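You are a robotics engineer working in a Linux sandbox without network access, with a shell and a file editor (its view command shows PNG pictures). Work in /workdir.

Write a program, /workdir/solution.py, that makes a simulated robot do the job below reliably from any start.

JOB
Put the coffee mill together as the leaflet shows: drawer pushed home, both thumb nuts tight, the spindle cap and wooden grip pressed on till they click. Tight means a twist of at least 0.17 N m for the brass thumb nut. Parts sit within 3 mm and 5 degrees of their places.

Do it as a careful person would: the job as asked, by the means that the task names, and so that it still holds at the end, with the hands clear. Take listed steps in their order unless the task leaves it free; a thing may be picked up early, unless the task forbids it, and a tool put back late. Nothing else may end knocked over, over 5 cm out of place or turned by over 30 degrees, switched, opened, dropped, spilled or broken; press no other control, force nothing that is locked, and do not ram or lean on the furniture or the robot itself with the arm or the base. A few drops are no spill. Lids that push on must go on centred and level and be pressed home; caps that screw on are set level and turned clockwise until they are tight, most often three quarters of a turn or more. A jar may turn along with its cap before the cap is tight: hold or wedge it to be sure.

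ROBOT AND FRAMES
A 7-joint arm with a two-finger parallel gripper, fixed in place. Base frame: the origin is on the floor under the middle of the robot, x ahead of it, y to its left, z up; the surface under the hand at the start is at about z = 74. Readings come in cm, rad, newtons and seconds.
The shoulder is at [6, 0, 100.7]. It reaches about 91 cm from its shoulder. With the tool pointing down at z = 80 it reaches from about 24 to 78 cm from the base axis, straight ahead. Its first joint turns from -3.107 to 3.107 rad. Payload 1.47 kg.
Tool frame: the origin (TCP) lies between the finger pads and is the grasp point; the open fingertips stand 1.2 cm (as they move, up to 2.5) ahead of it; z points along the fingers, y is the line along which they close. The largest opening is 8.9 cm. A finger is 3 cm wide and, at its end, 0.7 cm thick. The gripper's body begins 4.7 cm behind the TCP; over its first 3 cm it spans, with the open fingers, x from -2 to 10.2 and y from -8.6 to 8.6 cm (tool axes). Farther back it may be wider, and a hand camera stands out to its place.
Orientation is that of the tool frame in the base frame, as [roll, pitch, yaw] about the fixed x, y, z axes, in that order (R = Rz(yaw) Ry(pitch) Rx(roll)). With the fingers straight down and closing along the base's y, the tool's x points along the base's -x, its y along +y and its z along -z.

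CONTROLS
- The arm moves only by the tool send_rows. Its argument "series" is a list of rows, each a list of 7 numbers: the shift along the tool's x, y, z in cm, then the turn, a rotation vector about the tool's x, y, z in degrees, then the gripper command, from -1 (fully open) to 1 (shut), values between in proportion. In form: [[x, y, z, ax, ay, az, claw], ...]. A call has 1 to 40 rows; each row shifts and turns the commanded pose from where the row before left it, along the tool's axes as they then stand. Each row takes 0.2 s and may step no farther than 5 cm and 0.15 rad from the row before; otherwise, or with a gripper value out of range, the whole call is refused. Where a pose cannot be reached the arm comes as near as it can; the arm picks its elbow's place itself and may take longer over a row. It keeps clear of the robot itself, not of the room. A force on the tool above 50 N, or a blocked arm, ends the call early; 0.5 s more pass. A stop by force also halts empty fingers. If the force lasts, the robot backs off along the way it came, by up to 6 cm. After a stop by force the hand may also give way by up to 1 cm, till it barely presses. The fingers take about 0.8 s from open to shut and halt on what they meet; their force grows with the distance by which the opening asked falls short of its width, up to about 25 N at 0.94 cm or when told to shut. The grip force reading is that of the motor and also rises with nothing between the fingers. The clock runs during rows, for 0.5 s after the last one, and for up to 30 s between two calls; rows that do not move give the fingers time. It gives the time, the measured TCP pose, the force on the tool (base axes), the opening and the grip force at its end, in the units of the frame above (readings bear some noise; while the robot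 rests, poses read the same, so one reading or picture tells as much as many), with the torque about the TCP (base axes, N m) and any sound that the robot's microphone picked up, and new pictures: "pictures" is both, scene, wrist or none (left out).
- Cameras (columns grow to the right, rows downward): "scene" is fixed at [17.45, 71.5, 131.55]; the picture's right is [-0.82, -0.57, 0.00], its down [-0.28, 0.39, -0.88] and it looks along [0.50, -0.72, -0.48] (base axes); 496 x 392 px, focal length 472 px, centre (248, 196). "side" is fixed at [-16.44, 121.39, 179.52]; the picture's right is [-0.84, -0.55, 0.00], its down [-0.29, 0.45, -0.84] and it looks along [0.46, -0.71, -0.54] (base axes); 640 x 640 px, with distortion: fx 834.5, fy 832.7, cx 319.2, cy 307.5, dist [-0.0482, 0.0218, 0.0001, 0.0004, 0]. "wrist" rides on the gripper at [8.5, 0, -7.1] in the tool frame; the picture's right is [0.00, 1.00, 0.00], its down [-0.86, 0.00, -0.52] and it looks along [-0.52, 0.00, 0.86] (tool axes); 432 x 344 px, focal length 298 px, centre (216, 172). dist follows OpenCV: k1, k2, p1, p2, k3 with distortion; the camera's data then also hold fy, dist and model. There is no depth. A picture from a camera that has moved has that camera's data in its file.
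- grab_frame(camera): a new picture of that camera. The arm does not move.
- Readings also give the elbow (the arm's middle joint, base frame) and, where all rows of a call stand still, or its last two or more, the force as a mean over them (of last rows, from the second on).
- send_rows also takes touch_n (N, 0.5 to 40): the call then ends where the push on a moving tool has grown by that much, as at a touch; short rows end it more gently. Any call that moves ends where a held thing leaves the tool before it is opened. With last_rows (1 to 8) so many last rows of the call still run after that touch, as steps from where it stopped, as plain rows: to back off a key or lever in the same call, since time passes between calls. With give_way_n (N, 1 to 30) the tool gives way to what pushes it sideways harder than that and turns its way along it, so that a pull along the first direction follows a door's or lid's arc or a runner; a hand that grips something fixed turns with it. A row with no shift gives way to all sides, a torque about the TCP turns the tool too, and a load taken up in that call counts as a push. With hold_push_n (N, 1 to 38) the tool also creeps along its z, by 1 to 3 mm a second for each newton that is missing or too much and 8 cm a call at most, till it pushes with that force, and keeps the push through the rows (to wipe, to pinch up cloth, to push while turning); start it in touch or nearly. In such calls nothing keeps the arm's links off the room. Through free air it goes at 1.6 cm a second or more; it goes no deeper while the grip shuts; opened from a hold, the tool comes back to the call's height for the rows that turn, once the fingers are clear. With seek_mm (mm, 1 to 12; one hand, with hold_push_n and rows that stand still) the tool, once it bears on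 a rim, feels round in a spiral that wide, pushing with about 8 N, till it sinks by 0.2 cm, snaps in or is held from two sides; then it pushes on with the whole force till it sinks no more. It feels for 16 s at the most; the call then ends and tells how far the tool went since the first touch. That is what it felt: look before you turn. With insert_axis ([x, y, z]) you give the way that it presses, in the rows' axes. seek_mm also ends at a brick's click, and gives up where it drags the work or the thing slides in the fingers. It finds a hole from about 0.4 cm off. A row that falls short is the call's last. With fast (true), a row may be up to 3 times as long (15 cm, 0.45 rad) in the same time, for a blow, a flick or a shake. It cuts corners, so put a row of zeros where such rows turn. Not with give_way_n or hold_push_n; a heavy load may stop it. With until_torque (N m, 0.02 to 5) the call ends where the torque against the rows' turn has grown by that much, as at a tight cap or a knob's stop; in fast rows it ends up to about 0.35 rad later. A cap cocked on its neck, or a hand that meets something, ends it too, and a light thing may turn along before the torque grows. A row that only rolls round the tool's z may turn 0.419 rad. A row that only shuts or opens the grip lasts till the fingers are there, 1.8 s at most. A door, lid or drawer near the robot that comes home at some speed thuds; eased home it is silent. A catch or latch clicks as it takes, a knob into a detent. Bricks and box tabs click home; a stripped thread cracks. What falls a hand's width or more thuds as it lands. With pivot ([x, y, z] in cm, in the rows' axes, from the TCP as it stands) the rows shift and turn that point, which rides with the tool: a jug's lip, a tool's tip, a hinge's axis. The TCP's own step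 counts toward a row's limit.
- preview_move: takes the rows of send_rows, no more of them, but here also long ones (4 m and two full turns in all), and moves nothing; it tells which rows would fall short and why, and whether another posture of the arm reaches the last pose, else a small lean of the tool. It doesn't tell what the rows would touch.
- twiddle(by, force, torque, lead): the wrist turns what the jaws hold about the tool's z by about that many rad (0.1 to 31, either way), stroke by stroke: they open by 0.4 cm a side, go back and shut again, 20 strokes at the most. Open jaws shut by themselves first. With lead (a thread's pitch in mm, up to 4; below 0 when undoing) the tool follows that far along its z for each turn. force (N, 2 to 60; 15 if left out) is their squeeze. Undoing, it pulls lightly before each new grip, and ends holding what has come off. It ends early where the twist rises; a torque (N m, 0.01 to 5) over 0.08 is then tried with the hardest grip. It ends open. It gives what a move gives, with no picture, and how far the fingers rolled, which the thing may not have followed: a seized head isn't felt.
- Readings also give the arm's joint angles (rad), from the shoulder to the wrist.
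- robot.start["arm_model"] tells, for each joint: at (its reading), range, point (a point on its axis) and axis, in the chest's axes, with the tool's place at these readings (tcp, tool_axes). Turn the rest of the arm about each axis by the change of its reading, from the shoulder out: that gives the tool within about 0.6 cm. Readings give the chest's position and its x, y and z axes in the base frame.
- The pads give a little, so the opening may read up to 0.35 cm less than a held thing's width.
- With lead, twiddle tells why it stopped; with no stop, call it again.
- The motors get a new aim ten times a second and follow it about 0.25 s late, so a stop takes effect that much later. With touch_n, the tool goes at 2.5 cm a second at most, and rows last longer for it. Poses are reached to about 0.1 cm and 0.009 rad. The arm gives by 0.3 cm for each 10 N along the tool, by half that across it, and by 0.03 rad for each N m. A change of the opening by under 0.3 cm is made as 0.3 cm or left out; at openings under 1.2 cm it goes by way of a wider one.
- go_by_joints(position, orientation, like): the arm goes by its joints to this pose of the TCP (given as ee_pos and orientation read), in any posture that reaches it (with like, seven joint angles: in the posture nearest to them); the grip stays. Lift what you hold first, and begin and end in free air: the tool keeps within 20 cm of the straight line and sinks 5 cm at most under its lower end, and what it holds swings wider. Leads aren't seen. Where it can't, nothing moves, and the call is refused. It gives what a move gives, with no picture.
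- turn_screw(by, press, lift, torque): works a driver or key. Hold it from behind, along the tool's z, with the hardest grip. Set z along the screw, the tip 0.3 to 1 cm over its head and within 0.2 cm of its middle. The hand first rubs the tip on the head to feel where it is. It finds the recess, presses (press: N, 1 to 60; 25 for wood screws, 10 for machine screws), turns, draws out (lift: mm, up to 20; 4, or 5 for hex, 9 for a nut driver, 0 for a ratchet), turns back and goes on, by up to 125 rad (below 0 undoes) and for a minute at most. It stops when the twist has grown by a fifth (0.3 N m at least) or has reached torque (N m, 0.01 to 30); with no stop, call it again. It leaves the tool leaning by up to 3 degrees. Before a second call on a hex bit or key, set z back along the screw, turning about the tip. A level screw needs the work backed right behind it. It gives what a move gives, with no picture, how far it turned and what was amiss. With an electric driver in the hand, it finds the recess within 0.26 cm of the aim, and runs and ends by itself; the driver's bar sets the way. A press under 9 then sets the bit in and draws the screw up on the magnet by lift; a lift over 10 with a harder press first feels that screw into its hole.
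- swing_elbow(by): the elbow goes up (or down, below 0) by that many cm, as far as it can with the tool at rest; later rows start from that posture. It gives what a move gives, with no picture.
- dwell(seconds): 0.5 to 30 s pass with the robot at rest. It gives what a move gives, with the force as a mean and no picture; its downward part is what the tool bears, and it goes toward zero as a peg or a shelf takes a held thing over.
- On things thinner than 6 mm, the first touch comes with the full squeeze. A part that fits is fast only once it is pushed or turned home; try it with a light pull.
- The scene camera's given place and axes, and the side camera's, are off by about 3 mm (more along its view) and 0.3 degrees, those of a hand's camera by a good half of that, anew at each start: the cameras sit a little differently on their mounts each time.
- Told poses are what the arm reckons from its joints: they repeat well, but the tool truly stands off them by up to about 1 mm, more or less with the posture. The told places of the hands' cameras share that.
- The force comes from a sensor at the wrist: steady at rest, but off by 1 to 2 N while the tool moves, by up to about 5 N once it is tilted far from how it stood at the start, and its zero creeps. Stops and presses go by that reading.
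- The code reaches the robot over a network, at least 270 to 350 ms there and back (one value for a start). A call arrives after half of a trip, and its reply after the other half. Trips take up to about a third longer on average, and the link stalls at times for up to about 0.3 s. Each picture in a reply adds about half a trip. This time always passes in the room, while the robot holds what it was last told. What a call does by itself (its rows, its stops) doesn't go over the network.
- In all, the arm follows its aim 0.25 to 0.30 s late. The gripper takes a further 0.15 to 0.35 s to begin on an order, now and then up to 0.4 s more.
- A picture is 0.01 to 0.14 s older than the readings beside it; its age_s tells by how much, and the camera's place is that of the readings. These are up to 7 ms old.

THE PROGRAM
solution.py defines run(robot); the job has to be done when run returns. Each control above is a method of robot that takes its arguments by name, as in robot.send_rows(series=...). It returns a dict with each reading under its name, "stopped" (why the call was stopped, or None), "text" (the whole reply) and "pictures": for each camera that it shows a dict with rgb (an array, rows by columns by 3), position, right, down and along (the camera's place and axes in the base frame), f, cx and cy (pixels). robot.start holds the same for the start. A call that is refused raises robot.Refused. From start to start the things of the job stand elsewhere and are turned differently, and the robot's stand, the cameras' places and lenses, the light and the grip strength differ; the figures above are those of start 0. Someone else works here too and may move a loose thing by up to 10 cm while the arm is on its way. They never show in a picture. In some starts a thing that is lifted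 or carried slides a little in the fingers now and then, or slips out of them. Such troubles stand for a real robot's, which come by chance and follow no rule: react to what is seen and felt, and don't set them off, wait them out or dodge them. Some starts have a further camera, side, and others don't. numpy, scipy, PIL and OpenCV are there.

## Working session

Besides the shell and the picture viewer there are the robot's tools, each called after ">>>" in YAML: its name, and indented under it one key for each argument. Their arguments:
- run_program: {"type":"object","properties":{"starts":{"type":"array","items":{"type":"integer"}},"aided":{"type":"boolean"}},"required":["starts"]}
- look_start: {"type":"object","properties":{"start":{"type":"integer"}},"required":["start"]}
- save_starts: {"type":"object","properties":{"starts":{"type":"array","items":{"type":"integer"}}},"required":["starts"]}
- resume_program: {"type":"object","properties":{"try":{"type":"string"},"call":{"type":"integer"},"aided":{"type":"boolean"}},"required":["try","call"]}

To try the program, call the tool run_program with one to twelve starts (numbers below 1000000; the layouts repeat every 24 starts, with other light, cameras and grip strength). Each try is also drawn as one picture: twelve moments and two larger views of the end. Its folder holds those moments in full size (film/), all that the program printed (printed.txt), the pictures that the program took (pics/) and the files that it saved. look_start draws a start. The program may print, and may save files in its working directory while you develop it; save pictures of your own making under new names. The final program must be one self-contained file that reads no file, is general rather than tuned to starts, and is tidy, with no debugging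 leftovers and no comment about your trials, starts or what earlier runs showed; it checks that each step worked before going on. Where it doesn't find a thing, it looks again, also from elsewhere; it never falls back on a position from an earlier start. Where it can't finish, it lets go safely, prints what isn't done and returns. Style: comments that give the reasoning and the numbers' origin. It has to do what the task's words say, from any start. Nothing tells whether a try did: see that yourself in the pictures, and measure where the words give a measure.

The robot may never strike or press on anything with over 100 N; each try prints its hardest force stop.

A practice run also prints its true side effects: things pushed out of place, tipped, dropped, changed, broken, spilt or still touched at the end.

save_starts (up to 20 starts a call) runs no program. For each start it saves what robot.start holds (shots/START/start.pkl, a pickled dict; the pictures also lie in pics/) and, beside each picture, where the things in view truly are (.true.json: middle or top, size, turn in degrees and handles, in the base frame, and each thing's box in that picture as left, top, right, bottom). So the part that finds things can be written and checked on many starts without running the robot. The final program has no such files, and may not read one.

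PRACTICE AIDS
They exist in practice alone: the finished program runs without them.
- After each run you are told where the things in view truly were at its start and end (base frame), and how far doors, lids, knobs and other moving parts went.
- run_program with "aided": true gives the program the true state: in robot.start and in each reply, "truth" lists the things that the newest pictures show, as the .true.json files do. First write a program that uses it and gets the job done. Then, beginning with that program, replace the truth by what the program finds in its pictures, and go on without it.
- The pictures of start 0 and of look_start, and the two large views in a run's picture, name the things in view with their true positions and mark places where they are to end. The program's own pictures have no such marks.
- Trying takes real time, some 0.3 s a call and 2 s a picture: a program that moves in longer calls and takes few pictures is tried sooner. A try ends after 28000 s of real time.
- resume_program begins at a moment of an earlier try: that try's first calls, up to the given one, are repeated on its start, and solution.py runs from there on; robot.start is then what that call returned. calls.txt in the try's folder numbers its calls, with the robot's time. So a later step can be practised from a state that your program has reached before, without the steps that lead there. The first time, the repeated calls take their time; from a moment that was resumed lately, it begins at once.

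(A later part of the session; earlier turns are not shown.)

```bash
cd /workdir; cat src/d_view.py src/g_parts.py
```

```text
# ---------------------------------------------------------------- pictures

class Thing:
    """A shape at a pose; the pose is None while nobody knows where it is."""

    def __init__(self, shape, pose=None):
        self.shape, self.pose = shape, pose

    @property
    def middle(self):
        return carry(self.pose, self.shape.middle)

    def distance(self, points):
        return self.shape.distance(carry(inverse(self.pose), points))


def told_camera(picture):
    pose = shift(*picture["position"])
    pose[:3, :3] = Rotation.from_matrix(
        np.transpose([picture["right"], picture["down"], picture["along"]])).as_matrix()
    return pose


class Lens:
    """Where the wrist camera is told to sit on the hand, by how much it is off,
    and how it renders the table's colour."""

    def __init__(self, picture, tool):
        self.mount = inverse(tool) @ told_camera(picture)
        self.error = np.eye(4)
        self.table_tint = np.zeros(3)


class View:
    """One picture of the wrist camera, with its sharp edges."""

    BINS = 8                    # edge directions that the coarse search tells apart
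    TWIST = 2.5                 # an edge that is 23 degrees askew counts as 2 px away

    def __init__(self, picture, lens, opening):
        self.rgb, self.lens, self.opening = picture["rgb"], lens, opening
        self.told = told_camera(picture)
        self.focal = picture["f"]
        self.centre = np.array([picture["cx"], picture["cy"]]) - 0.5
        self.size = np.array(self.rgb.shape[1::-1])
        self.tool = self.told @ inverse(lens.mount)

    @property
    def camera(self):
        return self.told @ self.lens.error

    def project(self, points):
        """Pixels of points, and their depths."""
        camera = self.camera
        local = (points - camera[:3, 3]) @ camera[:3, :3]
        depth = np.maximum(local[..., 2], 1e-3)
        return self.centre + self.focal * local[..., :2] / depth[..., None], depth

    def across(self, points, directions):
        """For bits of edge: the unit normal in the picture, and by how many
        pixels they move along it for a shift by 1 cm along x, y and z."""
        camera = self.camera
        sight = points - camera[:3, 3]
        plane = np.cross(sight, directions)
        local = plane @ camera[:3, :2]
        scale = np.maximum(length(local), 1e-9)[..., None]
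        return local / scale, plane / scale * self.focal / (sight @ camera[:3, 2])[..., None]

    def framed(self, pixels):
        return ((pixels > 3) & (pixels < self.size - 4)).all(-1)

    @cached_property
    def open_area(self):
        """The pixels that the fingers leave free, less the picture's rim."""
        mask = np.pad(np.ones(self.size[::-1] - 2, np.uint8), 1)
        for finger in fingers(round(self.opening, 1), 0.15).solids:
            corners = np.array([(*c, z) for c in finger.loops[0] for z in finger.heights])
            pixels = self.project(carry(self.tool @ finger.at, corners))[0]
            cv2.fillConvexPoly(mask, cv2.convexHull(np.int32(np.clip(pixels, -9000, 9000))), 0)
        return mask.astype(bool)

    def area_beside(self, things):
        """The open pixels that are well clear of these things."""
        free = self.open_area.astype(np.uint8)
        for thing in things:
            pixels, depth = self.project(carry(thing.pose, thing.shape.skin))
            if depth.max() > 5:
                hull = cv2.convexHull(np.int32(pixels[depth > 5]))
                cv2.polylines(cv2.fillConvexPoly(free, hull, 0), [hull], True, 0, 4)
        return free.astype(bool)

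    def pick(self, image, pixels):
        u, v = np.moveaxis(np.clip(pixels + 0.5, 0, self.size - 1).astype(int), -1, 0)
        return image[v, u]

    def shows(self, points):
        pixels = self.project(points)[0]
        return self.framed(pixels) & self.pick(self.open_area, pixels)

    def on_level(self, pixels, z):
        """The points at a height that pixels show."""
        camera = self.camera
        rays = np.c_[(pixels - self.centre) / self.focal, np.ones(len(pixels))] @ camera[:3, :3].T
        return camera[:3, 3] + rays * (z - camera[2, 3]) / np.minimum(rays[:, 2:], -0.05)

    def tint(self, pixels):
        """Colours as the logarithms of red to green, of blue to green and of the
        brightness, less those of the table: the camera's cast and gain drop out."""
        red, green, blue = np.moveaxis(np.log(self.pick(self.rgb, pixels) + 8.0), -1, 0)
        return np.stack([red - green, blue - green, (red + green + blue) / 3], -1) - self.lens.table_tint

    @cached_property
    def edges(self):
        """Sharp edges to a fraction of a pixel, with their unit normals.  Shadows
        and the table's grain are soft, so they fail the test for a narrow peak."""
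        smooth = cv2.GaussianBlur(self.rgb.astype(np.float32), (0, 0), 0.7)
        dx, dy = (cv2.Scharr(smooth, -1, *order, scale=1 / 32) for order in ((1, 0), (0, 1)))
        xx, xy, yy = ((a * b).mean(2) for a, b in ((dx, dx), (dx, dy), (dy, dy)))
        angle = np.arctan2(2 * xy, xx - yy) / 2
        strength = np.sqrt((xx + yy + np.hypot(xx - yy, 2 * xy)) / 2)
        v, u = np.nonzero(strength > max(2.0, 2.5 * np.median(strength)))
        pixels, peak = np.c_[u, v], strength[v, u]
        normals = np.c_[np.cos(angle[v, u]), np.sin(angle[v, u])]
        far_back, back, front, far_front = (ndimage.map_coordinates(
            strength, (pixels + step * normals).T[::-1], order=1, mode="nearest") for step in (-2.5, -1, 1, 2.5))
        keep = (peak >= back) & (peak > front) & (np.minimum(far_back, far_front) < 0.55 * peak)
        offset = (back - front)[keep] / (2 * (back + front - 2 * peak)[keep])
        return pixels[keep] + offset[:, None] * normals[keep], normals[keep]

    def keyed(self, pixels, normals):
        """Pixels with two more coordinates for the edge's direction, whichever side is dark."""
        x, y = normals.T
        return np.c_[pixels, self.TWIST * (x * x - y * y), self.TWIST * 2 * x * y]

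    @cached_property
    def tree(self):
        return cKDTree(self.keyed(*self.edges))

    def bin_of(self, normals):
        return np.arctan2(normals[..., 1], normals[..., 0]) / np.pi * self.BINS

    @cached_property
    def gaps(self):
        """For each direction, the distance to the next such edge in quarter pixels."""
        pixels, normals = self.edges
        maps = np.ones((self.BINS, *self.size[::-1]), np.uint8)
        for number, plane in enumerate(maps):
            u, v = np.clip(pixels + 0.5, 0, self.size - 1).astype(int)[
                np.abs(wrap(self.bin_of(normals) - number, self.BINS)) < 0.9].T
            plane[v, u] = 0
            plane[:] = np.minimum(4 * cv2.distanceTransform(plane, cv2.DIST_L2, 3), 255)
        return maps

    def outline(self, thing, others=(), held=False):
        """The numbers of a thing's bits of edge that should show in this picture."""
        bits = thing.shape.edges[0]
        numbers = np.nonzero(facing(thing.shape, carry(inverse(thing.pose), self.camera[:3, 3])))[0]
        points = carry(thing.pose, bits[numbers, 0])
        if held:                # it lies between the fingers, not behind them
            others = [*others, Thing(fingers(round(self.opening, 1)), self.tool)]
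        numbers = numbers[self.framed(self.project(points)[0]) if held else self.shows(points)]
        points = carry(thing.pose, bits[numbers, 0] + 0.04 * (bits[numbers, 2] + bits[numbers, 3]))
        return numbers[~hidden(points, self.camera[:3, 3], [thing, *others])]

    def sweep(self, shape, pose, offsets, held=False):
        """A quick and rough score for a shape at a pose, shifted by each of many offsets."""
        camera = self.camera
        bits = shape.edges[0][facing(shape, carry(inverse(pose), camera[:3, 3]))]
        bits = bits[::len(bits) // 80 + 1]
        points = carry(pose, bits[:, 0])
        bins = np.round(self.bin_of(self.across(points, bits[:, 1] @ pose[:3, :3].T)[0])).astype(int) % self.BINS
        local = np.float32(camera[:3, :3].T @ (points - camera[:3, 3]).T)[:, :, None] + np.float32(
            camera[:3, :3].T @ offsets.T)[:, None]
        scale = np.float32(self.focal) / np.maximum(local[2], 1e-3)
        u, v = (np.clip(local[k] * scale + np.float32(self.centre[k] + 0.5), 0, self.size[k] - 1).astype(int)
                for k in (0, 1))
        gaps = self.gaps[bins[:, None], v, u] / (4 * scale)
        shown = self.open_area[v, u] | held & (v > 0) & (v < self.size[1] - 1)
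        return np.where(shown, 1 / (1 + (gaps / 0.18) ** 2), 0.25).mean(0)     # an edge 1.8 mm off counts half

    def overlap(self, points, motion, span):
        """For each of some bits of edge, how many of them fall on the same spot of the same line."""
        pixels, normals = self.project(points)[0], unit(motion @ self.camera[:3, :2])
        across, along = (pixels @ way.T - np.sum(pixels * way, 1) for way in (normals, normals[:, ::-1] * [1, -1]))
        shares = np.exp(-(across / 2) ** 2) * np.maximum(0, 1 - np.abs(along) / (span[:, None] + 1e-6))
        return np.maximum(1, np.sum(shares * (np.abs(normals @ normals.T) > 0.9), 0))

    def match(self, thing, numbers, reach):
        """Pair bits of a thing's edge with the picture's edges.  Gives their places,
        their motion as in `across`, the pixels by which they miss, and their length in pixels."""
        bits = thing.shape.edges[0][numbers]
        points, directions = carry(thing.pose, bits[:, 0]), bits[:, 1] @ thing.pose[:3, :3].T
        pixels = self.project(points)[0]
        normals, motion = self.across(points, directions)
        _, found = self.tree.query(self.keyed(pixels, normals), distance_upper_bound=np.hypot(reach, 2.2))
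        lost = found == self.tree.n
        miss = np.sum((self.edges[0][np.where(lost, 0, found)] - pixels) * normals, 1)
        span = length(self.project(points + thing.shape.spacing * directions)[0] - pixels)
        return points, motion, np.where(lost, 99.0, miss), span


def hidden(points, eye, things):
    """Which points lie behind one of the things."""
    behind = np.zeros(len(points), bool)
    if not len(points):
        return behind
    middle = points.mean(0)
    spread, sight = length(points - middle).max(), eye - middle

    def in_line(centre, radius):
        along = np.clip((centre - middle) @ sight / (sight @ sight), 0, 1)
        return length(middle + along * sight - centre) < radius + spread * (1 - along) + 0.5

    for thing in things:
        if in_line(thing.middle, thing.shape.radius):
            back = inverse(thing.pose)
            for solid in thing.shape.solids:
                if in_line(carry(thing.pose, solid.middle), solid.radius):
                    behind |= solid.blocks(carry(back, points), carry(back, eye))
    return behind


def facing(shape, eye):
    """Which bits of edge show toward an eye: creases with a face turned to it
    (both faces, in a hollow), and the outlines of round faces."""
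    bits, sharp, hollow = shape.edges
    first, second = (np.einsum("nk,...nk->...n", bits[:, face], eye[..., None, :] - bits[:, 0]) > 0 for face in (2, 3))
    return np.where(sharp, first | second, (first != second) & ~hollow)


def weights(miss, span, reach):
    """Tukey's weights; each 4 px of edge count as one reading that is good to half a pixel."""
    return np.clip(1 - (miss / reach) ** 2, 0, 1) ** 2 * span


LOOSE = (3, 3, 3, 60, 60, 60)   # how far a pose may be off: cm along x, y, z and degrees round them
STANDING = (3, 3, 0.001, 0.001, 0.001, 60)


def fit(thing, views, others=(), doubt=LOOSE, axes=np.eye(4), reaches=(5, 3, 2, 1.5), held=False, pivot=None):
    """Move a thing till its edges lie on those in the pictures, and give its
    score.  `doubt` tells how far its present pose may be off, along `axes`."""
    frame = np.kron(np.eye(2), axes[:3, :3])
    prior = frame @ np.diag(np.r_[doubt[:3], np.radians(doubt[3:])] ** -2.0) @ frame.T
    pivot = thing.shape.middle if pivot is None else pivot
    gone = np.zeros(6)
    for number, reach in enumerate(reaches):
        if number % 2 == 0:
            shown = [view.outline(thing, others, held) for view in views]
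        for _ in range(3):
            about = carry(thing.pose, pivot)
            matrix, pull = prior.copy(), -prior @ gone
            for view, numbers in zip(views, shown):
                points, motion, miss, span = view.match(thing, numbers, reach)
                slope = np.c_[motion, np.cross(points - about, motion)]
                weighted = slope.T * weights(miss, span, reach) / max(1, reach / 1.5) ** 2
                matrix += weighted @ slope
                pull += weighted @ miss
            step = np.linalg.solve(matrix, pull)
            thing.pose = nudge(step, about) @ thing.pose
            gone += step
    return score(thing, views, others, held)


def evidence(thing, views, others=(), held=False):
    """How many pixels of a thing's visible edges the pictures show within about a pixel,
    and how many there are.  Little visible edge proves little: 10 px more count as missed."""
    found, total = 0.0, 10.0
    for view in views:
        points, motion, miss, span = view.match(thing, view.outline(thing, others, held), 2.5)
        if held:                # else a plate would always seem to fit best edge-on
            span = span / view.overlap(points, motion, span)
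        found += np.sum(span * np.exp(-(miss / 1.2) ** 2))
        total += span.sum()
    return found, total


def score(thing, views, others=(), held=False):
    return np.divide(*evidence(thing, views, others, held))


def calibrate(lens, views, things, others=()):
    """Find how the camera sits on its mount, together with the poses of large
    things that stand flat on the table and show from many sides.  The task puts
    the mount's error at about 2 mm and 0.2 degrees."""
    doubt = np.r_[[0.2] * 3, np.radians([0.2] * 3), np.tile([3, 3, 0.001, 1e-5, 1e-5, 1], len(things))]
    gone = np.zeros(len(doubt))
    gone[:6] = np.r_[lens.error[:3, 3], rotation_vector(lens.error)]
    shown = [(view, number, view.outline(thing, [t for t in others if t is not thing]))
             for view in views for number, thing in enumerate(things)]
    for reach in (6, 5, 4, 3, 3, 2, 2, 1.5, 1.5):
        matrix, pull = np.diag(doubt ** -2.0), -gone / doubt ** 2
        for view, number, numbers in shown:
            points, motion, miss, span = view.match(things[number], numbers, reach)
            camera = view.camera
            slope = np.zeros((len(points), len(doubt)))
            slope[:, :6] = -np.c_[motion @ camera[:3, :3], np.cross(points - camera[:3, 3], motion) @ camera[:3, :3]]
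            slope[:, 6 + 6 * number:12 + 6 * number] = np.c_[motion, np.cross(points - things[number].middle, motion)]
            # The edges of one picture share the arm's error, so together they count for less.
            weighted = slope.T * weights(miss, span, reach) / 20
            matrix += weighted @ slope
            pull += weighted @ miss
        step = np.linalg.solve(matrix, pull)
        gone += step
        lens.error = lens.error @ nudge(step[:6])
        for thing, own in zip(things, step[6:].reshape(-1, 6)):
            thing.pose = nudge(own, thing.middle) @ thing.pose


# ---------------------------------------------------------------- the parts and their seats

def both_ways(width, foot, top, across, cost=0.0):
    return [Pinch(width, foot, top, side * np.array(across), cost) for side in (1, -1)]


def barrel(shape, width, foot, top):
    """A round part is pinched by its widest band or, if it lies in a tight spot, by its two ends."""
    middle, half = shape.middle, 0.4 * width * X
    return [Pinch(width, foot, top), Pinch(2 * middle[2], middle - half, middle + half, Z, 30)]


def new_parts():
    """The mill's parts.  Large and plain ones come first, since what is found is left out of later
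    searches.  The widths are what the fingers read on them; a pinch far from the weight costs more."""
    rim = both_ways(0.66, (4.95, 0, 2.95), (5.38, 0, 4.2), (1.25, 0, -0.43)) + [Pinch(5.3, 0, 1.1, Y, 20)]
    bar = [pinch for x in (0, -2, 2, -3.6, 3.6) for pinch in both_ways(2.2, (x, 0, 0), (x, 0, 0.8), Y, 0.5 * abs(x))]
    bar += [pinch for x in (-2.6, 2.6) for pinch in both_ways(0.8, (x, -1.1, 0.4), (x, 1.1, 0.4), Z, 15)]
    hub = [Pinch(2.4, 0.05, 1.3, Y), Pinch(2.4, 0.05, 1.3, -Y, 3)]     # on the arm's side, the camera can't see the spindle
    hub += both_ways(1.14, (3.3, 0, 0.55), (3.3, 0, 1.2), Y, 4) + both_ways(0.64, (THROW, 0, 1.4), (THROW, 0, 3.1), X, 6)
    knob = [Pinch(1.41, (0, KNOB, 0.9), (0, KNOB, 2.05), turn(Z, yaw)[:3, 0]) for yaw in range(0, 360, 45)]
    knob += [pinch for x in (0, -0.9, 0.9) for pinch in both_ways(4.35, (x - 0.6, 3.37, 0.5), (x + 0.6, 3.37, 0.5), Y, 8)]
    knob += [pinch for x in (-3, 3) for pinch in both_ways(0.72, (x, 1.4, 0.36), (x, 4, 0.36), Z, 15)]
    walls = [pinch for x in (0, -2.6, 2.6) for pinch in both_ways(0.99, (x, -0.5, 3.0), (x, -0.5, 4.8), Y, 0.4 * abs(x))]
    walls += [pinch for x in (-4.38, 4.38) for y in (2.0, 5.5, 9) for pinch in both_ways(0.48, (x, y, 2), (x, y, 4), X, 3)]
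    walls += both_ways(0.48, (0, 11.06, 2), (0, 11.06, 4), Y, 3)
    pillar, nut = barrel(PILLAR, 1.6, 0, 4.7), barrel(NUT, 2.4, 0.4, 1.4)
    return [Part("hopper", HOPPER, BRASS, rim, lies=45),
            Part("bridge", BRIDGE, BLACK, bar, spins=2, flips=True),
            Part("crank", CRANK, BLACK, hub, spins=1),
            *(Part("lid", LID, WOOD, knob, spins=1) for _ in range(2)),
            Part("drawer", DRAWER, WOOD, walls, spins=1),
            Part("washer", WASHER, RED, barrel(WASHER, 2.8, 0, 0.4), flips=True),
            Part("wheel", WHEEL, STEEL, barrel(WHEEL, 4.0, 0, 0.8), flips=True),
            Part("burr", BURR, DULL_STEEL, barrel(BURR, 4.2, 0.05, 2.55), flips=True),
            Part("spindle", SPINDLE, DULL_STEEL, [Pinch(0.8, 4.8, 10.4)], lies=85),
            Part("collar", COLLAR, STEEL, barrel(COLLAR, 2.2, 0, 0.8), flips=True),
            Part("spring", SPRING, STEEL, barrel(SPRING, 1.6, 0, 1.95), flips=True),
            *(Part("pillar", PILLAR, BRASS, pillar, flips=True) for _ in range(2)),
            Part("bush", BUSH, BRONZE, barrel(BUSH, 2.4, 0.8, 1.5) + [Pinch(1.3, 0, 0.8, Y, 15)], lies=55),
            *(Part("nut", NUT, PALE_BRASS, nut) for _ in range(2)),
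            Part("cap", CAP, BRASS, barrel(CAP, 1.76, 0, 1.2)),
            Part("grip", GRIP, WOOD, barrel(GRIP, 2.76, 2.2, 3.4), lies=82)]


TIP, STUD_TOP = 19.3, 15.9      # heights in the mill of the spindle's and the studs' ends
DRAWER_OUT = 4.5                # the drawer is let go this far out; its weight is then over the mill's foot
TIGHT = 0.17                    # N m, from the task

# A height in the mill at which a part's foot has to find an opening, the thing
# that it must fit there, and how far to the back of its seat it should pass.
Gate = namedtuple("Gate", "height guide aside", defaults=[0.0])


class Step:
    """A step of the leaflet: a part, its seat in the mill's frame, and its gates.  A part that slides down by
    itself is let go `drop` above its seat, which keeps the fingertips off the mill.  One that has
    to be screwed or pressed goes in freely only to `proud` above it.  Twisting helps a tight one in.
    It counts as seated if pictures show it less than `slack` short."""

    def __init__(self, name, seat, *gates, drop=0.0, proud=0.0, twist=0, slack=0.22):
        self.name, self.seat, self.drop, self.proud, self.twist = name, seat, drop, proud, twist
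        self.slack = 0.44 if proud else slack   # a click or the torque tells more than a picture
        self.gates = [Gate(*gate) for gate in gates]


ON_TIP, ON_STUD = (TIP, "spindle"), (STUD_TOP, "mill")
STEPS = [Step("drawer", shift(0, -6.5, 1.15)),
         Step("burr", shift(z=7.8), (9.3, "mill"), drop=0.45),
         Step("spindle", shift(z=6.02), (10.4, "mill"), (7.6, "mill"), slack=0.5),      # beside its bearing it is 1.4 short
         Step("spring", shift(z=10.4), ON_TIP, drop=0.45),
         Step("collar", shift(z=12.35), ON_TIP, drop=0.3),
         *(Step("pillar", shift(x, 0, 9.0), ON_STUD) for x in (-STUD, STUD)),
         Step("hopper", shift(z=9.35), (TIP, "mill"), (10.4, "burr")),
         Step("bridge", shift(z=13.7), ON_TIP, ON_STUD),
         Step("bush", shift(z=13.75), ON_TIP, (14.5, "bridge"), twist=16),
         *(Step("nut", shift(x, 0, 14.5), ON_STUD, proud=0.8) for x in (-STUD, STUD)),
         *(Step("lid", shift(z=13.25) @ turn(Z, yaw), (15.2, "hopper", 0.3), slack=0.13) for yaw in (0, 180)),
         Step("wheel", shift(z=15.3), ON_TIP, drop=0.3),
         Step("washer", shift(z=16.1), ON_TIP, drop=0.3),
         Step("crank", shift(z=16.55), ON_TIP, twist=24),    # the hexagons have 9 degrees of play to either side
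         Step("cap", shift(z=18.2), ON_TIP, proud=0.1),
         Step("grip", shift(THROW, 0, 17.85), (19.75, "crank"), proud=0.1)]
```

```bash
cd /workdir; cat src/e_find.py
```

```text
# ---------------------------------------------------------------- finding things

# Ranges of View.tint for each kind of surface: lowest and highest of its three numbers.
GREEN = (-0.55, -0.05, -0.7), (-0.25, 0.2, 0.7)
BLACK = (-0.6, -0.1, -9), (0.05, 0.6, -0.85)
STEEL = (-0.6, 0.13, -1.6), (-0.08, 0.6, 1.2)
DULL_STEEL = (-0.6, -0.15, -1.8), (0.0, 0.6, -0.05)   # it mirrors the board or the table
BRASS = (-0.35, -3, -1.8), (0.32, -0.1, 1.2)
PALE_BRASS = (-0.35, -3, -1.8), (0.13, -0.05, 1.2)
BRONZE = (0.12, -1.2, -1.8), (0.5, -0.1, 1.2)
RED = (0.36, -0.1, -1.2), (1.2, 0.5, 1.0)
OAK = (-0.1, -0.18, -1.2), (0.1, 0.18, 0.8)
WOOD = (-0.15, -0.7, -1.6), (0.35, 0.15, 0.7)

GRID = np.stack(np.meshgrid(np.arange(24, 97, 0.5), np.arange(-80, 80, 0.5), indexing="ij"), -1)    # over the table


def within(tints, colour):
    return ((tints > colour[0]) & (tints < colour[1])).all(-1)


def lattice(reach, step, first=X, second=Y):
    """Offsets that fill a disc."""
    line = np.arange(-(reach // step), reach // step + 0.5) * step
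    offsets = (line[:, None, None] * first + line[:, None] * second).reshape(-1, 3)
    return offsets[length(offsets) <= reach + 1e-6]


def tilt_of(pose):
    return float(angle_between(pose[:3, 2], Z))


class Part(Thing):
    """A part of the mill, with the places where the fingers can pinch it.  It looks the
    same at `spins` turns round its axis (0: at every turn), and with `flips` also
    upside down.  Fallen over, it leans by `lies` degrees."""

    def __init__(self, name, shape, colour, pinches, spins=0, flips=False, lies=90):
        super().__init__(shape)
        self.name, self.colour, self.pinches = name, colour, tuple(pinches)
        self.spins, self.flips, self.lies = spins, flips, lies
        self.last = None        # where it was last known to be
        self.moves = 0          # how often it was moved to get a better grasp
        self.phantoms = []      # where it seemed to be, till the fingers closed on nothing
        self.seat = None        # its place in the mill's frame, once it is on the mill

    def lose(self):
        self.last, self.pose, self.seat = self.middle, None, None

    def alike(self, pose):
        """The poses that can't be told from this one."""
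        sides = [np.eye(4)] + self.flips * [turn(Y, 180, self.shape.middle)]
        return np.array([pose @ turn(Z, yaw) @ side for side in sides for yaw in range(0, 360, 360 // (self.spins or 24))])

    def settle(self):
        """A fit tells a small part's lean only to a few degrees, so one that nearly stands or lies flat is taken to do so."""
        tilt = tilt_of(self.pose)
        for flat in (0, 180) + (90,) * (self.lies == 90):
            if self.shape.size < 2.5 and abs(flat - tilt) < 6.5:
                self.pose = turn(np.cross(Z, self.pose[:3, 2]), flat - tilt, self.middle) @ self.pose

    def likelihood(self, pose):
        """Most parts stand upright, or nearly so on a board's edge; few lean oddly."""
        tilt = min(tilt_of(pose), 180 - tilt_of(pose)) if self.flips else tilt_of(pose)
        return 1.0 if tilt < 20 else 0.95 if abs(tilt - self.lies) < 15 else 0.85

    def attitudes(self, upright):
        """Turns to try in a search, so close together that no edge is over 3 mm off."""
        step = min(20, np.degrees(0.6 / self.shape.size))

        def angles(span):
            return np.linspace(0, span, int(np.ceil(span / step)), False)

        if self.spins:
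            sides = [(X, 0)] if upright else [(X, 90), (X, -90), (X, 180), (X, 155), (Y, 90), (Y, -90), (Y, 168)]
            return [turn(Z, yaw) @ turn(*side) for side in sides for yaw in angles(360 / self.spins)]
        if upright:             # a wide part may stand with one side on a board's edge
            return [np.eye(4)] + [turn(Z, yaw) @ turn(Y, 11) for yaw in range(0, 360, 30) if 1.9 < self.shape.bounds[1, 0]]
        tilts = np.r_[angles(90)[1:], 90, [] if self.flips else 180 - angles(90)]
        return [turn(Z, yaw / max(0.02, np.sin(np.radians(tilt)))) @ turn(Y, tilt)
                for tilt in tilts for yaw in angles(360 * max(0.02, np.sin(np.radians(tilt))))]


def colour_share(views, colours, z, things=()):
    """For each point of the grid at a height, the share of pictures that show it in
    one of these colours, and the number of pictures that show it past the things."""
    points = np.dstack([GRID, np.full(GRID.shape[:2], z)])
    right, seen = np.zeros(GRID.shape[:2]), np.zeros(GRID.shape[:2])
    for view in views:
        pixels = view.project(points)[0]
        shown, tints = view.pick(view.area_beside(things), pixels), view.tint(pixels)
        seen += shown
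        right += shown & np.any([within(tints, colour) for colour in colours], 0)
    return right / np.maximum(seen, 1), seen


def patches(mask, least):
    """The grid points of each patch that covers so many square cm, the largest first."""
    labels, count = ndimage.label(ndimage.binary_opening(mask, iterations=2))
    found = [GRID[labels == number + 1] for number in range(count)]
    return sorted((np.float32(patch) for patch in found if len(patch) / 4 > least), key=len, reverse=True)


def learn_table_tint(lens, views):
    """Most of what the pictures show is the table, whose wood is redder than green and greener than blue."""
    lens.table_tint = np.zeros(3)
    points = np.c_[GRID[::4, ::4].reshape(-1, 2), np.full(GRID[::4, ::4, 0].size, TABLE)]
    tints = np.concatenate([view.tint(view.project(points[view.shows(points)])[0]) for view in views])
    lens.table_tint = np.median(tints[tints[:, 0] - tints[:, 1] > 0.2], 0)


def find_boards(views):
    """The two largest green patches, the left one first."""
    green = patches(colour_share(views, [GREEN], TABLE + BOARD)[0] > 0.3, 300)[:2]
    if len(green) < 2:
        raise Trouble("the two boards with the parts are not in sight")
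    boards = []
    for shape, patch in zip((LEFT_BOARD, RIGHT_BOARD), sorted(green, key=lambda patch: -patch[:, 1].mean())):
        middle, _, yaw = cv2.minAreaRect(patch)
        boards.append(Thing(shape, shift(*middle, TABLE) @ turn(Z, wrap(yaw, 90))))
        fit(boards[-1], nearest_views(views, boards[-1].middle, 9), doubt=STANDING, reaches=(12, 8, 5, 3))
    return boards


def find_leaflet(views, board):
    """The leaflet's foot runs along the far edge of the right board."""
    pose, offsets = shift(*board.pose[:2, 3], TABLE) @ shift(16.3, -3), lattice(6, 0.3)
    scores = sum(view.sweep(LEAFLET, pose, offsets) for view in nearest_views(views, pose[:3, 3] + 8 * Z, 5))
    return Thing(LEAFLET, shift(*offsets[scores.argmax()]) @ pose)


def find_clutter(views, things):
    """Things such as cloths that have no part in the job: patches in neither the table's
    nor the boards' colour, and larger than any part.  Each is boxed in 4 cm high."""
    share, seen = colour_share(views, [OAK, GREEN], TABLE + 1, things)
    foreign = ndimage.gaussian_filter(np.float32((share < 0.3) & (seen > 0)), 2.5) > 0.6
    outlines = [cv2.convexHull(patch)[:, 0] for patch in patches(foreign, 160)]
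    return [Thing(Shape(Solid(outline, (0, 4))), shift(z=TABLE)) for outline in outlines]


def find_mill(views):
    """The mill has the only wide black disc; its edges then tell how it is turned."""
    disc = np.float32(length(np.dstack(np.mgrid[-8:9, -8:9])) < 8.5)
    blackness = cv2.filter2D(colour_share(views, [BLACK], TABLE + 9.3)[0], -1, disc / disc.sum())
    place = np.array([*GRID.reshape(-1, 2)[blackness.argmax()], TABLE])
    views, offsets = nearest_views(views, place + 9 * Z, 7), lattice(1.5, 0.3)
    scores = np.array([sum(view.sweep(MILL, shift(*place) @ turn(Z, yaw), offsets) for view in views)
                       for yaw in range(0, 180, 3)])
    yaw, offset = np.unravel_index(scores.argmax(), scores.shape)
    mill = Thing(MILL, shift(*place + offsets[offset]) @ turn(Z, 3 * yaw))
    if face_front(mill, views) < 0.35:
        raise Trouble("the mill is not in sight")
    return mill


def face_front(mill, views):
    """Only the drawer's opening and the wider foot tell the mill's front from its back."""
    other = Thing(MILL, mill.pose @ turn(Z, 180))
    scores = [fit(thing, views, doubt=STANDING, reaches=(8, 5, 3, 2)) for thing in (mill, other)]
    if scores[1] > scores[0]:
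        mill.pose = other.pose
    return max(scores)


def nearest_views(views, point, count):
    """The pictures that look most nearly at a point."""
    return sorted(views, key=lambda view: angle_between(point - view.camera[:3, 3], view.camera[:3, 2])
                  + 30 * ~view.shows(point))[:count]


def seeds(part, views, things, z, homes, count):
    """Places at a height where sharp edges crowd that have the part's colour on one side
    and belong to none of the things known.  Those near one of its likely homes come first."""
    crowd, seen = np.zeros(GRID.shape[:2]), np.zeros(GRID.shape[:2])
    boards = [thing for thing in things if SLAB in thing.shape.solids]
    for view in views:
        free = view.area_beside(thing for thing in things if thing not in boards and thing.middle[2] > z - 1.2)
        pixels, normals = view.edges
        keep = view.pick(free, pixels) & (within(view.tint(pixels + 2 * normals), part.colour)
                                                       | within(view.tint(pixels - 2 * normals), part.colour))
        points = view.on_level(pixels[keep], z)
        for board in boards:
            points = points[np.abs(SLAB.distance(carry(inverse(board.pose), points) * [1, 1, 0] + 0.4 * Z) - 0.1) > 0.49]
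        crowd += np.histogram2d(*points[:, :2].T, [np.r_[line, 99] - 0.25 for line in (GRID[:, 0, 0], GRID[0, :, 1])],
                                weights=view.project(points)[1] / view.focal)[0]
        seen += view.shows(np.dstack([GRID, np.full(GRID.shape[:2], z)]))
    size = min(part.shape.size, 4.5)
    crowd = ndimage.gaussian_filter(crowd / (seen + 0.5), 1.4 * size)
    peaks = (crowd == ndimage.maximum_filter(crowd, int(3 * size) | 1)) & (crowd > 0.003)
    away = np.min([length(GRID[peaks] - home[:2]) for home in homes], 0)
    return [np.array([*place, z]) for place in GRID[peaks][np.argsort(-crowd[peaks] / (1 + (away / 28) ** 4))[:count]]]


def colour_of(thing, views, others):
    tints = [np.zeros((0, 3))]
    for view in views:
        points = carry(thing.pose, thing.shape.core)
        points = points[view.shows(points)]
        tints.append(view.tint(view.project(points[~hidden(points, view.camera[:3, 3], others)])[0]))
    tints = np.concatenate(tints)
    return np.median(tints, 0) if len(tints) else np.full(3, 9.0)


def belief(part, pose, views, others):
    """The score of a pose.  It counts for nothing inside something or in mid air, for less if most of it
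    is hidden, and for less the more its colour is off; metal mirrors what is round it, so a little is no fault."""
    guess = Thing(part.shape, pose)
    views, skin = nearest_views(views, guess.middle, 5), carry(pose, part.shape.skin)
    near = [other for other in others if length(other.middle - guess.middle) < other.shape.radius + part.shape.radius + 1]
    gap = min([skin[:, 2].min() - TABLE] + [other.distance(skin).min() for other in near])
    shared = sum(np.mean(other.distance(carry(pose, part.shape.core)) < -0.05) for other in near if isinstance(other, Part))
    if abs(gap) > 0.7 or shared > 0.1:
        return 0.0
    tint = colour_of(guess, views, others)
    off = length((tint - np.clip(tint, *part.colour)) / (0.15, 0.15, 0.4))
    found, total = evidence(guess, views, others)
    return found / max(total, 0.5 * evidence(guess, views)[1]) * part.likelihood(pose) * (1 - 0.5 * gap ** 2) * np.exp(-off ** 2)


def best_shift(shape, pose, views, offsets, held=False):
    scores = np.mean([view.sweep(shape, pose, offsets, held) for view in views], 0)
    return scores.max(), shift(*offsets[scores.argmax()]) @ pose


def first(pair):
    return pair[0]


def guesses(part, seed, views, upright):
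    """The poses near a seed that the pictures speak for most."""
    size = part.shape.size
    views, offsets = nearest_views(views, seed, 4), lattice(0.7 + 0.9 * size, 0.2 + 0.025 * size)
    found = []
    for attitude in part.attitudes(upright):
        height = -carry(attitude, part.shape.skin - part.shape.middle)[:, 2].min()
        pose = shift(*seed + (height - 0.9) * Z) @ attitude @ shift(*-part.shape.middle)
        found.append(best_shift(part.shape, pose, views[:2 if size > 4 else 1], offsets))
    best = []
    for _, pose in sorted(found, key=first)[-10:]:
        # One picture leaves the distance open: slide along its line of sight till the others agree.
        sight = unit(carry(pose, part.shape.middle) - views[0].camera[:3, 3])
        worth, pose = best_shift(part.shape, pose, views, np.arange(-2, 2.1, 0.2)[:, None] * sight)
        best.append((worth * part.likelihood(pose), pose))
    return best


def climb(shape, pose, views):
    """Better a guess in steps that are wide enough to get past a neighbouring edge."""
    cube = 0.2 * np.array(list(itertools.product(range(-3, 4), repeat=3)))
    step = min(12, np.degrees(0.4 / shape.size))
    worth, pose = best_shift(shape, pose, views, cube)
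    for _ in range(4):
        middle = carry(pose, shape.middle)
        turned = max((best_shift(shape, turn(axis, sign * step, middle) @ pose, views, cube[length(cube) < 0.45])
                      for axis in (X, Y, Z) for sign in (1, -1)), key=first)
        if turned[0] < worth + 0.005:
            break
        worth, pose = turned
    return pose


def locate(part, views, others, places, upright, fits=6):
    """Search pictures for a part at some places, upright or in all other attitudes.
    Gives the best score and its pose."""
    best = 0.0, None
    for _, pose in sorted((guess for seed in places for guess in guesses(part, seed, views, upright)), key=first)[::-1][:fits]:
        nearest = nearest_views(views, carry(pose, part.shape.middle), 5)
        guess = Thing(part.shape, climb(part.shape, pose, nearest[:4]))
        fit(guess, nearest, others, (1, 1, 0.3, 15, 15, 15), reaches=(4, 2.5, 2, 1.5))
        best = max(best, (belief(part, guess.pose, views, others), guess.pose), key=first)
        if best[0] > 0.75:
            break
    return best


# True fits score 0.55 to 0.9.  Chance edges get up to 0.4, and a wrong shape on a real thing up to 0.55.
SURE, CLEAR, FAIR = 0.64, 0.55, 0.42


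def find_parts(parts, views, things, homes):
    """Give each of these parts its pose, if the pictures show it.  The clear cases
    are settled first, so that a doubtful one can't take the place of another part."""
    things, hopes = list(things), {part: (0.0, None) for part in parts}

    def settle(part, least):
        if hopes[part][0] > least:
            hopes[part] = belief(part, hopes[part][1], views, things), hopes[part][1]
        if hopes[part][0] > least:
            part.pose = hopes.pop(part)[1]
            things.append(part)

    for upright, least in ((True, SURE), (True, SURE - 0.08), (False, SURE)):
        for part in list(hopes):
            count = int(np.clip((28 if upright else 12) / part.shape.size, 3, 14))
            places = seeds(part, views, things, TABLE + 1.5, homes, count)
            hopes[part] = max(hopes[part], locate(part, views, things, places, upright), key=first)
            settle(part, least if part.shape.size > 4 else SURE)    # a long outline seldom fits by chance
    for part in sorted(hopes, key=lambda part: -hopes[part][0]):
        settle(part, FAIR)
```

```bash
cd /workdir; cat src/f_plan.py; cat dev/replay.py; cat tmp/t6.py; cat tmp/t3.py
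```

```text
# ---------------------------------------------------------------- keeping clear

WALL = 98.0                     # the wall behind the table, less a centimetre


@lru_cache(maxsize=64)
def hand_balls(opening):
    """Balls (x, y, z, radius) that fill the hand, in the tool's frame; the sizes are
    the task's, and for the links and the camera's bracket those seen in pictures."""
    tip, half, balls = finger_reach(opening), opening / 2, []
    for side in (1, -1):
        balls += [(x, side * (half + y), tip - 0.1, 0.1) for x in (-1.4, 0, 1.4) for y in (0.1, 0.6)]
        balls += [(x, side * (half + r), tip - back, r) for back, r in ((0.35, 0.35), (1, 0.38), (1.7, 0.42), (2.5, 0.48), (3.3, 0.55))
                  for x in np.linspace(r - 1.5, 1.5 - r, 4)]
        balls += [(x, side * (half + out), tip - back, r) for back, out, r in ((4.6, 1.15, 1.15), (6.1, 2.1, 1.4), (7.7, 3.0, 1.6))
                  for x in (-0.6, 0.6)]
    balls += [(x, y, -5.6, 1.0) for x in (-1.4, 0, 1.4) for y in np.linspace(-4.2, 4.2, 7)]
    balls += [(0, y, -8.3, 2.9) for y in (-2.4, 0, 2.4)] + [(0, 0, z, 4.2) for z in (-13, -18, -23)]
    balls += [(-4.7, y, -10.2, 2.0) for y in (-1.2, 1.2)] + [(9, 0, -7, 2.1), (6.8, 0, -8.8, 1.6), (4.5, 0, -10.5, 1.6)]
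    return np.array(balls)


def posed(poses, balls):
    """Balls carried by each of many poses."""
    centres = balls[:, :3] @ np.swapaxes(poses[..., :3, :3], -1, -2) + poses[..., None, :3, 3]
    return np.concatenate([centres, np.broadcast_to(balls[:, 3:], (*centres.shape[:-1], 1))], -1)


def dots(points):
    return np.c_[points, np.zeros(len(points))]


def forearm_balls(pivots):
    """Balls round the forearm and the wrist, for rows of the joints' pivots."""
    shares = np.linspace(0.2, 1, 5)[:, None]
    centres = pivots[:, None, 3] * (1 - shares) + pivots[:, None, 5] * shares
    return np.concatenate([centres, np.full((*centres.shape[:-1], 1), 6.5)], -1)


def clearance(balls, things, room=True, limit=3.0):
    """The smallest gap, up to a limit, between each row of balls and the things, the table and the wall."""
    flat = balls.reshape(-1, 4)
    centres, radii = flat[:, :3], flat[:, 3]
    gaps = np.full(len(flat), limit)
    if room:
        gaps = np.minimum(gaps, np.minimum(centres[:, 2] - TABLE, WALL - centres[:, 0]) - radii)
    low, high = (centres - radii[:, None]).min(0) - limit, (centres + radii[:, None]).max(0) + limit
    for thing in things:
        middle, half = thing.middle, np.abs(thing.pose[:3, :3]) @ (thing.shape.bounds[1] - thing.shape.middle)
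        if (middle - half > high).any() or (middle + half < low).any():
            continue
        near = np.nonzero(centres[:, 2] - radii < middle[2] + half[2] + limit)[0]
        near = near[(np.abs(centres[near, :2] - middle[:2]) - half[:2]).max(1) < radii[near] + limit]
        for solid in thing.shape.solids if len(near) else ():
            own = carry(solid.back @ inverse(thing.pose), centres[near])
            close = np.maximum(solid.bounds[0] - own, own - solid.bounds[1]).max(1) < radii[near] + gaps[near]
            if close.any():
                gaps[near[close]] = np.minimum(gaps[near[close]], solid.distance(own[close]) - radii[near[close]])
    return gaps.reshape(balls.shape[:-1]).min(-1)


def raised(poses, vector):
    return shift(*vector) @ poses


def backed(poses, distance):
    return poses @ shift(z=-distance)


# ---------------------------------------------------------------- grasps

class Pinch:
    """A line on a part that can lie between the pads, which then close along `across` to `width`."""

    def __init__(self, width, foot, top, across=Y, cost=0.0):
        self.width, self.across, self.cost = width, unit(across), cost
        self.foot, self.top = (end * Z if np.isscalar(end) else np.array(end, float) for end in (foot, top))


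class Grasp:
    """The tool's pose in a part's frame, and the fingers' opening on it and beside it."""

    def __init__(self, tool, width, opening, cost=0.0):
        self.tool, self.width, self.opening, self.cost = tool, width, opening, cost


HOVER = 6.0                     # the fingers come in and go out straight over this distance


def ways_in(tools):
    return np.stack([backed(tools, way) for way in (0, 0.8, 2, 3.6, HOVER)], -3)


@lru_cache(maxsize=None)
def grasps_on(shape, pinches):
    """The ways to lay the pads on a shape's pinches: from all round, more or less deep,
    in the pads' middle or off it.  The more of the line they cover, the surer they hold."""
    grasps, alone = [], [Thing(shape, np.eye(4))]
    for pinch in pinches:
        span, along = length(pinch.top - pinch.foot), unit(pinch.top - pinch.foot)
        line, reach = np.linspace(pinch.foot, pinch.top, 21), finger_reach(pinch.width)
        frame = shift(*line[10])
        frame[:3, :3] = np.transpose([np.cross(along, pinch.across), pinch.across, -along])
        depths = np.r_[span / 2 - 0.1, np.arange(min(0.35, span / 2) - span / 2, span / 2 + 1.3, 0.2 + span / 10)]
        ways = np.array(list(itertools.product(depths, (0, -0.85, 0.85))) + [(0.3, -1.18), (0.3, 1.18)])
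        tools = np.array([frame @ turn(Y, pitch) for pitch in range(-180, 180, 15)])[:, None] @ np.array(
            [shift(aside, 0, depth - reach) for depth, aside in ways])
        x, _, z, _ = np.moveaxis(posed(inverse(tools), dots(line)), -1, 0)
        inside = np.minimum(1.45 - np.abs(x), np.minimum(reach - z, z - reach + 3.8))
        covered, deepest = span * np.mean(inside > 0.02, -1), inside.max(-1)
        costs = (pinch.cost + 3 * (1 - np.minimum(covered / min(span, 2.6), 1))
                 + 2 * np.maximum(0, 1 - deepest) + np.interp(np.abs(ways[:, 1]), (0, 0.85, 1.18), (0, 0.4, 4)))
        # Seen end-on, a part hides the pin that it has to find, and its own lean doesn't show.
        slant = angle_between(tools[..., :3, :3] @ (-8.5, 0, 7.1 + reach), Z)
        costs += 4 * np.maximum(0, 1 - np.minimum(slant, 180 - slant) / 35)
        holds = (covered > min(0.45, 0.6 * span)) & (deepest > 0.28)
        for room, cramped in ((1.5, 0), (0.8, 1.5)):
            gaps = clearance(posed(ways_in(tools[holds]), hand_balls(pinch.width + room)), alone, False, 0.3).min(1)
            grasps += [Grasp(tool, pinch.width, pinch.width + room, cost + cramped)
                       for tool, cost, gap in zip(tools[holds], costs[holds], gaps) if gap > 0.22]
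    return grasps


class Planner:
    """Chooses how the hand takes and sets down a part, and its way between poses, among known things."""

    def __init__(self, arm, things, barred=()):
        self.arm, self.things, self.barred = arm, things, barred

    def awkwardness(self, tools):
        """A cost for hand poses: leaning is bad, and so is a wrist turned far from its middle, or a pose like one
        that has failed.  The arm's kinematics keep the point 25 cm behind the TCP 21 to 72 cm from the shoulder."""
        lean = angle_between(tools[..., :3, 2], -Z)
        outward = (tools[..., :3, 3] - self.arm.shoulder) * [1, 1, 0]
        level = (tools[..., :3, 0] + tools[..., :3, 2] * tools[..., 2:3, 0]) * [1, 1, 0]
        stretch = length(tools[..., :3, 3] - 25 * tools[..., :3, 2] - self.arm.shoulder)
        failed = sum((length(tools[..., :3, 3] - pose[:3, 3]) < 2.5) & (np.abs(tools[..., :3, 1] @ pose[:3, 1]) > 0.85)
                     for pose in self.barred)
        return np.where((lean < 95) & (stretch > 21) & (stretch < 72),
                        (lean / 22) ** 2 + (angle_between(level, outward) / 130) ** 2 + 5 * failed, np.inf)

    def crowding(self, poses, opening):
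        """A cost for the smallest gap round the hand along each row of poses."""
        gaps = clearance(posed(poses, hand_balls(opening)), self.things, limit=1.5).min(1)
        return np.where(gaps > 0.06, 0.35 / np.maximum(gaps, 0.06) - 0.35 / 1.5, np.inf)

    def stretching(self, poses):
        """A cost for the arm's posture along each row of poses."""
        joints, reached = self.arm.solve(poses)
        reached &= clearance(forearm_balls(self.arm.forward(joints)[1]), self.things, limit=1.1) > 1
        joints = joints.reshape(len(poses), -1, 7)
        # Straight rows would flip the wrist where its middle joint passes through zero.
        smooth = (np.ptp(joints, axis=1).max(1) < 1.0) & (np.abs(joints[..., 5]).min(1) > 0.22)
        cost = np.maximum(0, 0.9 - joints[..., 3].min(1)) + np.maximum(0, np.abs(joints[..., 6]).max(1) - 2.7)
        return np.where(reached.reshape(len(poses), -1).all(1) & smooth, 6 * cost, np.inf)

    def cheapest(self, grasp, tools, costs, way, most=np.inf):
        """Of some places where the fingers could take or leave a part, the best: its cost and its number.
        The open hand comes or goes along its axis, and the closed one along `way`."""
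        numbers = np.nonzero(costs < most)[0]
        if len(numbers):
            numbers = numbers[np.argsort(rough := costs[numbers] + self.crowding(tools[numbers, None], grasp.opening))]
            numbers = numbers[:min(6, np.sum(rough < most))]
        if not len(numbers):
            return np.inf, None
        coming = ways_in(tools[numbers])
        going = np.stack([raised(tools[numbers], share * way) for share in (0, 0.15, 0.4, 0.7, 1)], 1)
        costs = costs[numbers] + np.maximum(self.crowding(coming, grasp.opening), self.crowding(going, grasp.width))
        left = costs < most
        if left.any():
            costs[left] += self.stretching(np.stack([coming[left, 0], coming[left, -1], going[left, -1]], 1))
        return costs.min(), numbers[costs.argmin()]

    def carrying(self, part, lift, goals, extra, entry, best=24.0):
        """The cheapest grasp that takes a part and brings it to one of the goals: the grasp, the part's
        pose as the grasp takes it, and the goal.  None if all cost more than leaning by 60 degrees."""
        starts, grasps = part.alike(part.pose), grasps_on(part.shape, part.pinches)

        def leaning(poses, grasp):
            tools = poses @ grasp.tool
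            corner = tools[:, 2, 3] + finger_reach(grasp.width) * tools[:, 2, 2] - 1.5 * np.abs(tools[:, 2, 0])
            return np.where(corner > TABLE + 0.05, self.awkwardness(tools), np.inf)

        takes = np.array([leaning(starts, grasp) for grasp in grasps])
        grasps, takes = list(itertools.compress(grasps, able := takes.min(1) < best)), takes[able]
        puts = np.reshape([1.5 * leaning(goals, grasp) + extra for grasp in grasps], (-1, len(goals)))
        bounds = [grasp.cost for grasp in grasps] + takes.min(1) + puts.min(1)
        choice = None
        for number in np.argsort(bounds):
            grasp, most = grasps[number], best - 0.15 - 0.02 * best     # a small gain isn't worth the search
            if bounds[number] >= most:
                break
            put, goal = self.cheapest(grasp, goals @ grasp.tool, puts[number], entry, most - grasp.cost - takes[number].min())
            take, start = self.cheapest(grasp, starts @ grasp.tool, takes[number], lift, most - grasp.cost - put)
            if grasp.cost + take + put < best:
                best, choice = grasp.cost + take + put, (grasp, starts[start], goals[goal])
        self.cost = best  #D
        return choice

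    def gaps_along(self, joints, balls):
        tools, pivots, _ = self.arm.forward(joints)
        return tools, np.minimum(clearance(posed(tools, balls), self.things), clearance(forearm_balls(pivots), self.things))

    def route(self, goal, balls):
        """Joint angles to go through to a pose, straight in the joints from one to the next:
        directly, or over poses above the start and the end.  None if there is no such way."""
        heights = (3, 7, 12, 18, 25)
        ends = []
        for pose, joints in ((self.arm.pose, self.arm.joints), (goal, self.arm.solve(goal)[0][0])):
            inward = unit((self.arm.shoulder - pose[:3, 3]) * [1, 1, 0])
            solved, reached = self.arm.solve([raised(pose, height * (Z + pull * inward)) for height in heights for pull in (0, 0.5, 1.2)])
            ends.append([(0, joints)] + [(height + 2, options[able.argmax()]) for height, options, able
                                         in zip(heights, solved.reshape(-1, 3, 7), reached.reshape(-1, 3)) if able.any()])
        rims, rim_gaps = self.gaps_along([end[0][1] for end in ends], balls)

        @lru_cache(maxsize=None)
        def along(*pair):
            a, b = (ends[side][number][1] for side, number in pair)
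            return self.gaps_along(np.linspace(a, b, 2 + int(np.abs(b - a) @ (45, 45, 20, 35, 15, 20, 7))), balls)

        def free(care, *pair):
            # The arm cuts corners, so a way keeps 2 cm clear, except right above an end that is itself tighter.
            tools, gaps = along(*pair)
            need = np.min([min(gap, 0.7 * care * gap) - 0.05 + 0.3 * care * length(tools[:, :2, 3] - rim[:2, 3])
                           for rim, gap in zip(rims, rim_gaps)], 0)
            return (gaps > np.minimum(need, 2.0 * care)).all()

        def ladder(care, side, top):
            """Straight in the joints is bowed in the room, so a way up may have to call at lower poses."""
            for rung in range(top):
                if free(care, (side, rung), (side, top)) and (below := ladder(care, side, rung)):
                    return below + [ends[side][top][1]]
            return [] if top else [ends[side][0][1]]

        pairs = sorted(itertools.product(*(range(len(end)) for end in ends)),
                       key=lambda pair: ends[0][pair[0]][0] + ends[1][pair[1]][0])
        for care, (i, j) in itertools.product((1, 0.3), pairs):
            if (up := ladder(care, 0, i)) and (down := ladder(care, 1, j)) and free(care, (0, i), (1, j)):
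                return up[1:] + down[::-1]
        return None
import sys,glob,pickle; sys.path.insert(0,'/workdir/dev'); sys.path.insert(0,'/workdir/tmp')
import sol; from sol import *
import geo; from geo import tile
class FakeRobot:
    class Refused(Exception): pass
def rundir(r):
    return sorted(glob.glob(f'/workdir/runs/*{r}'))[-1]
def view(d,n,lens):
    v=pickle.load(open(f'{d}/views/{n:04d}.pkl','rb'))
    w=View(dict(rgb=cv2.imdecode(v['png'],1),position=v['told'][:3,3],right=v['told'][:3,0],down=v['told'][:3,1],along=v['told'][:3,2],f=v['f'],cx=v['centre'][0]+.5,cy=v['centre'][1]+.5),lens,v['opening'])
    w.number=n; w.truth=v['truth']; return w
def load(r,n):
    "job as it stood at show/n (or 'step05'), its views, the shown poses"
    d=rundir(r); f=f'{d}/{n}.pkl' if isinstance(n,str) else sorted(glob.glob(f'{d}/show/{n:04d}_*.pkl'))[-1]; s=pickle.load(open(f,'rb'))
    R=FakeRobot(); R.start=dict(geo.start(0)); R.start.update(s['model']); j=Job(R); sol._load(j,s); j.arm.pose=j.arm.aim; j.arm.joints=j.arm.solve(j.arm.pose)[0][0]; j.dir=d
    V=[view(d,k,j.lens) for k in s.get('views',[])]
    if V: j.arm.opening=V[-1].opening
    j.part=lambda name:[p for p in j.parts if p.name==name]
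    return j,V,s.get('things')
def draw(views,things,others=(),held=False,k=2):
    return [cv2.resize(sol._draw(v,things,list(others),held),None,fx=k/2,fy=k/2,interpolation=cv2.INTER_CUBIC) for v in views]
sol._log=sys.stdout; sol.SHOW=lambda *a,**k:None
import resource,atexit; atexit.register(lambda:print('peak MB',resource.getrusage(0).ru_maxrss//1024))
import sys,time,re,os; sys.path.insert(0,'/workdir/dev')
from replay import *
j,V,T=load('039_start213',903); g=j.part('grip')[0]; g.pose=None
nums=sorted(int(os.path.basename(f)[:4]) for f in glob.glob(j.dir+'/views/*.pkl'))
new=[view(j.dir,n,j.lens) for n in nums if 903<n<=949]; old=[view(j.dir,n,j.lens) for n in nums[:21]]
print(len(new),[v.number for v in new],[v.number for v in old])
for a in new[:6]:
    b=min(old,key=lambda b:length(b.camera[:3,3]-a.camera[:3,3])); print(a.number,b.number,a.camera[:3,3]-b.camera[:3,3],np.degrees(rotation_vector(inverse(a.camera)@b.camera)))
homes=[t.middle for t in (*j.boards,j.mill)]
S=seeds(g,new,j.things(),TABLE+1.5,homes,200); print(len(S),[(i,s[:2]) for i,s in enumerate(S) if s[0]<36])
ims=[]
for a in new[:5]:
    im=a.rgb[...,::-1].copy()
    for u,v in a.edges[0]: im[int(v+.5),int(u+.5)]=(0,0,255)
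    ims.append(im)
ims.append(np.zeros_like(ims[0]))
cv2.imwrite('tmp/a.png',np.vstack([np.hstack(ims[:3]),np.hstack(ims[3:])]))
import sys,time; sys.path.insert(0,'/workdir/dev')
from replay import *
j,V,T=load('037_start179',944); arm=j.arm; g=j.part('grip')[0]
print(g.shape.size)
class Stop(Exception): pass
def grip(o): raise Stop
arm.grip=grip
p0=g.pose
for dz in (0,0.2):
  for yaw in (0,45,90):
    for out in (0,1,-4):
        g.pose=shift(0.8*out,-0.6*out,dz)@turn(Z,yaw,g.shape.middle@p0[:3,:3].T+p0[:3,3])@p0; t=time.time()
        try: j.rake(g)
        except Stop: pass
        except Trouble as e: print(e)
        print(dz,yaw,out,round(time.time()-t,1))
```

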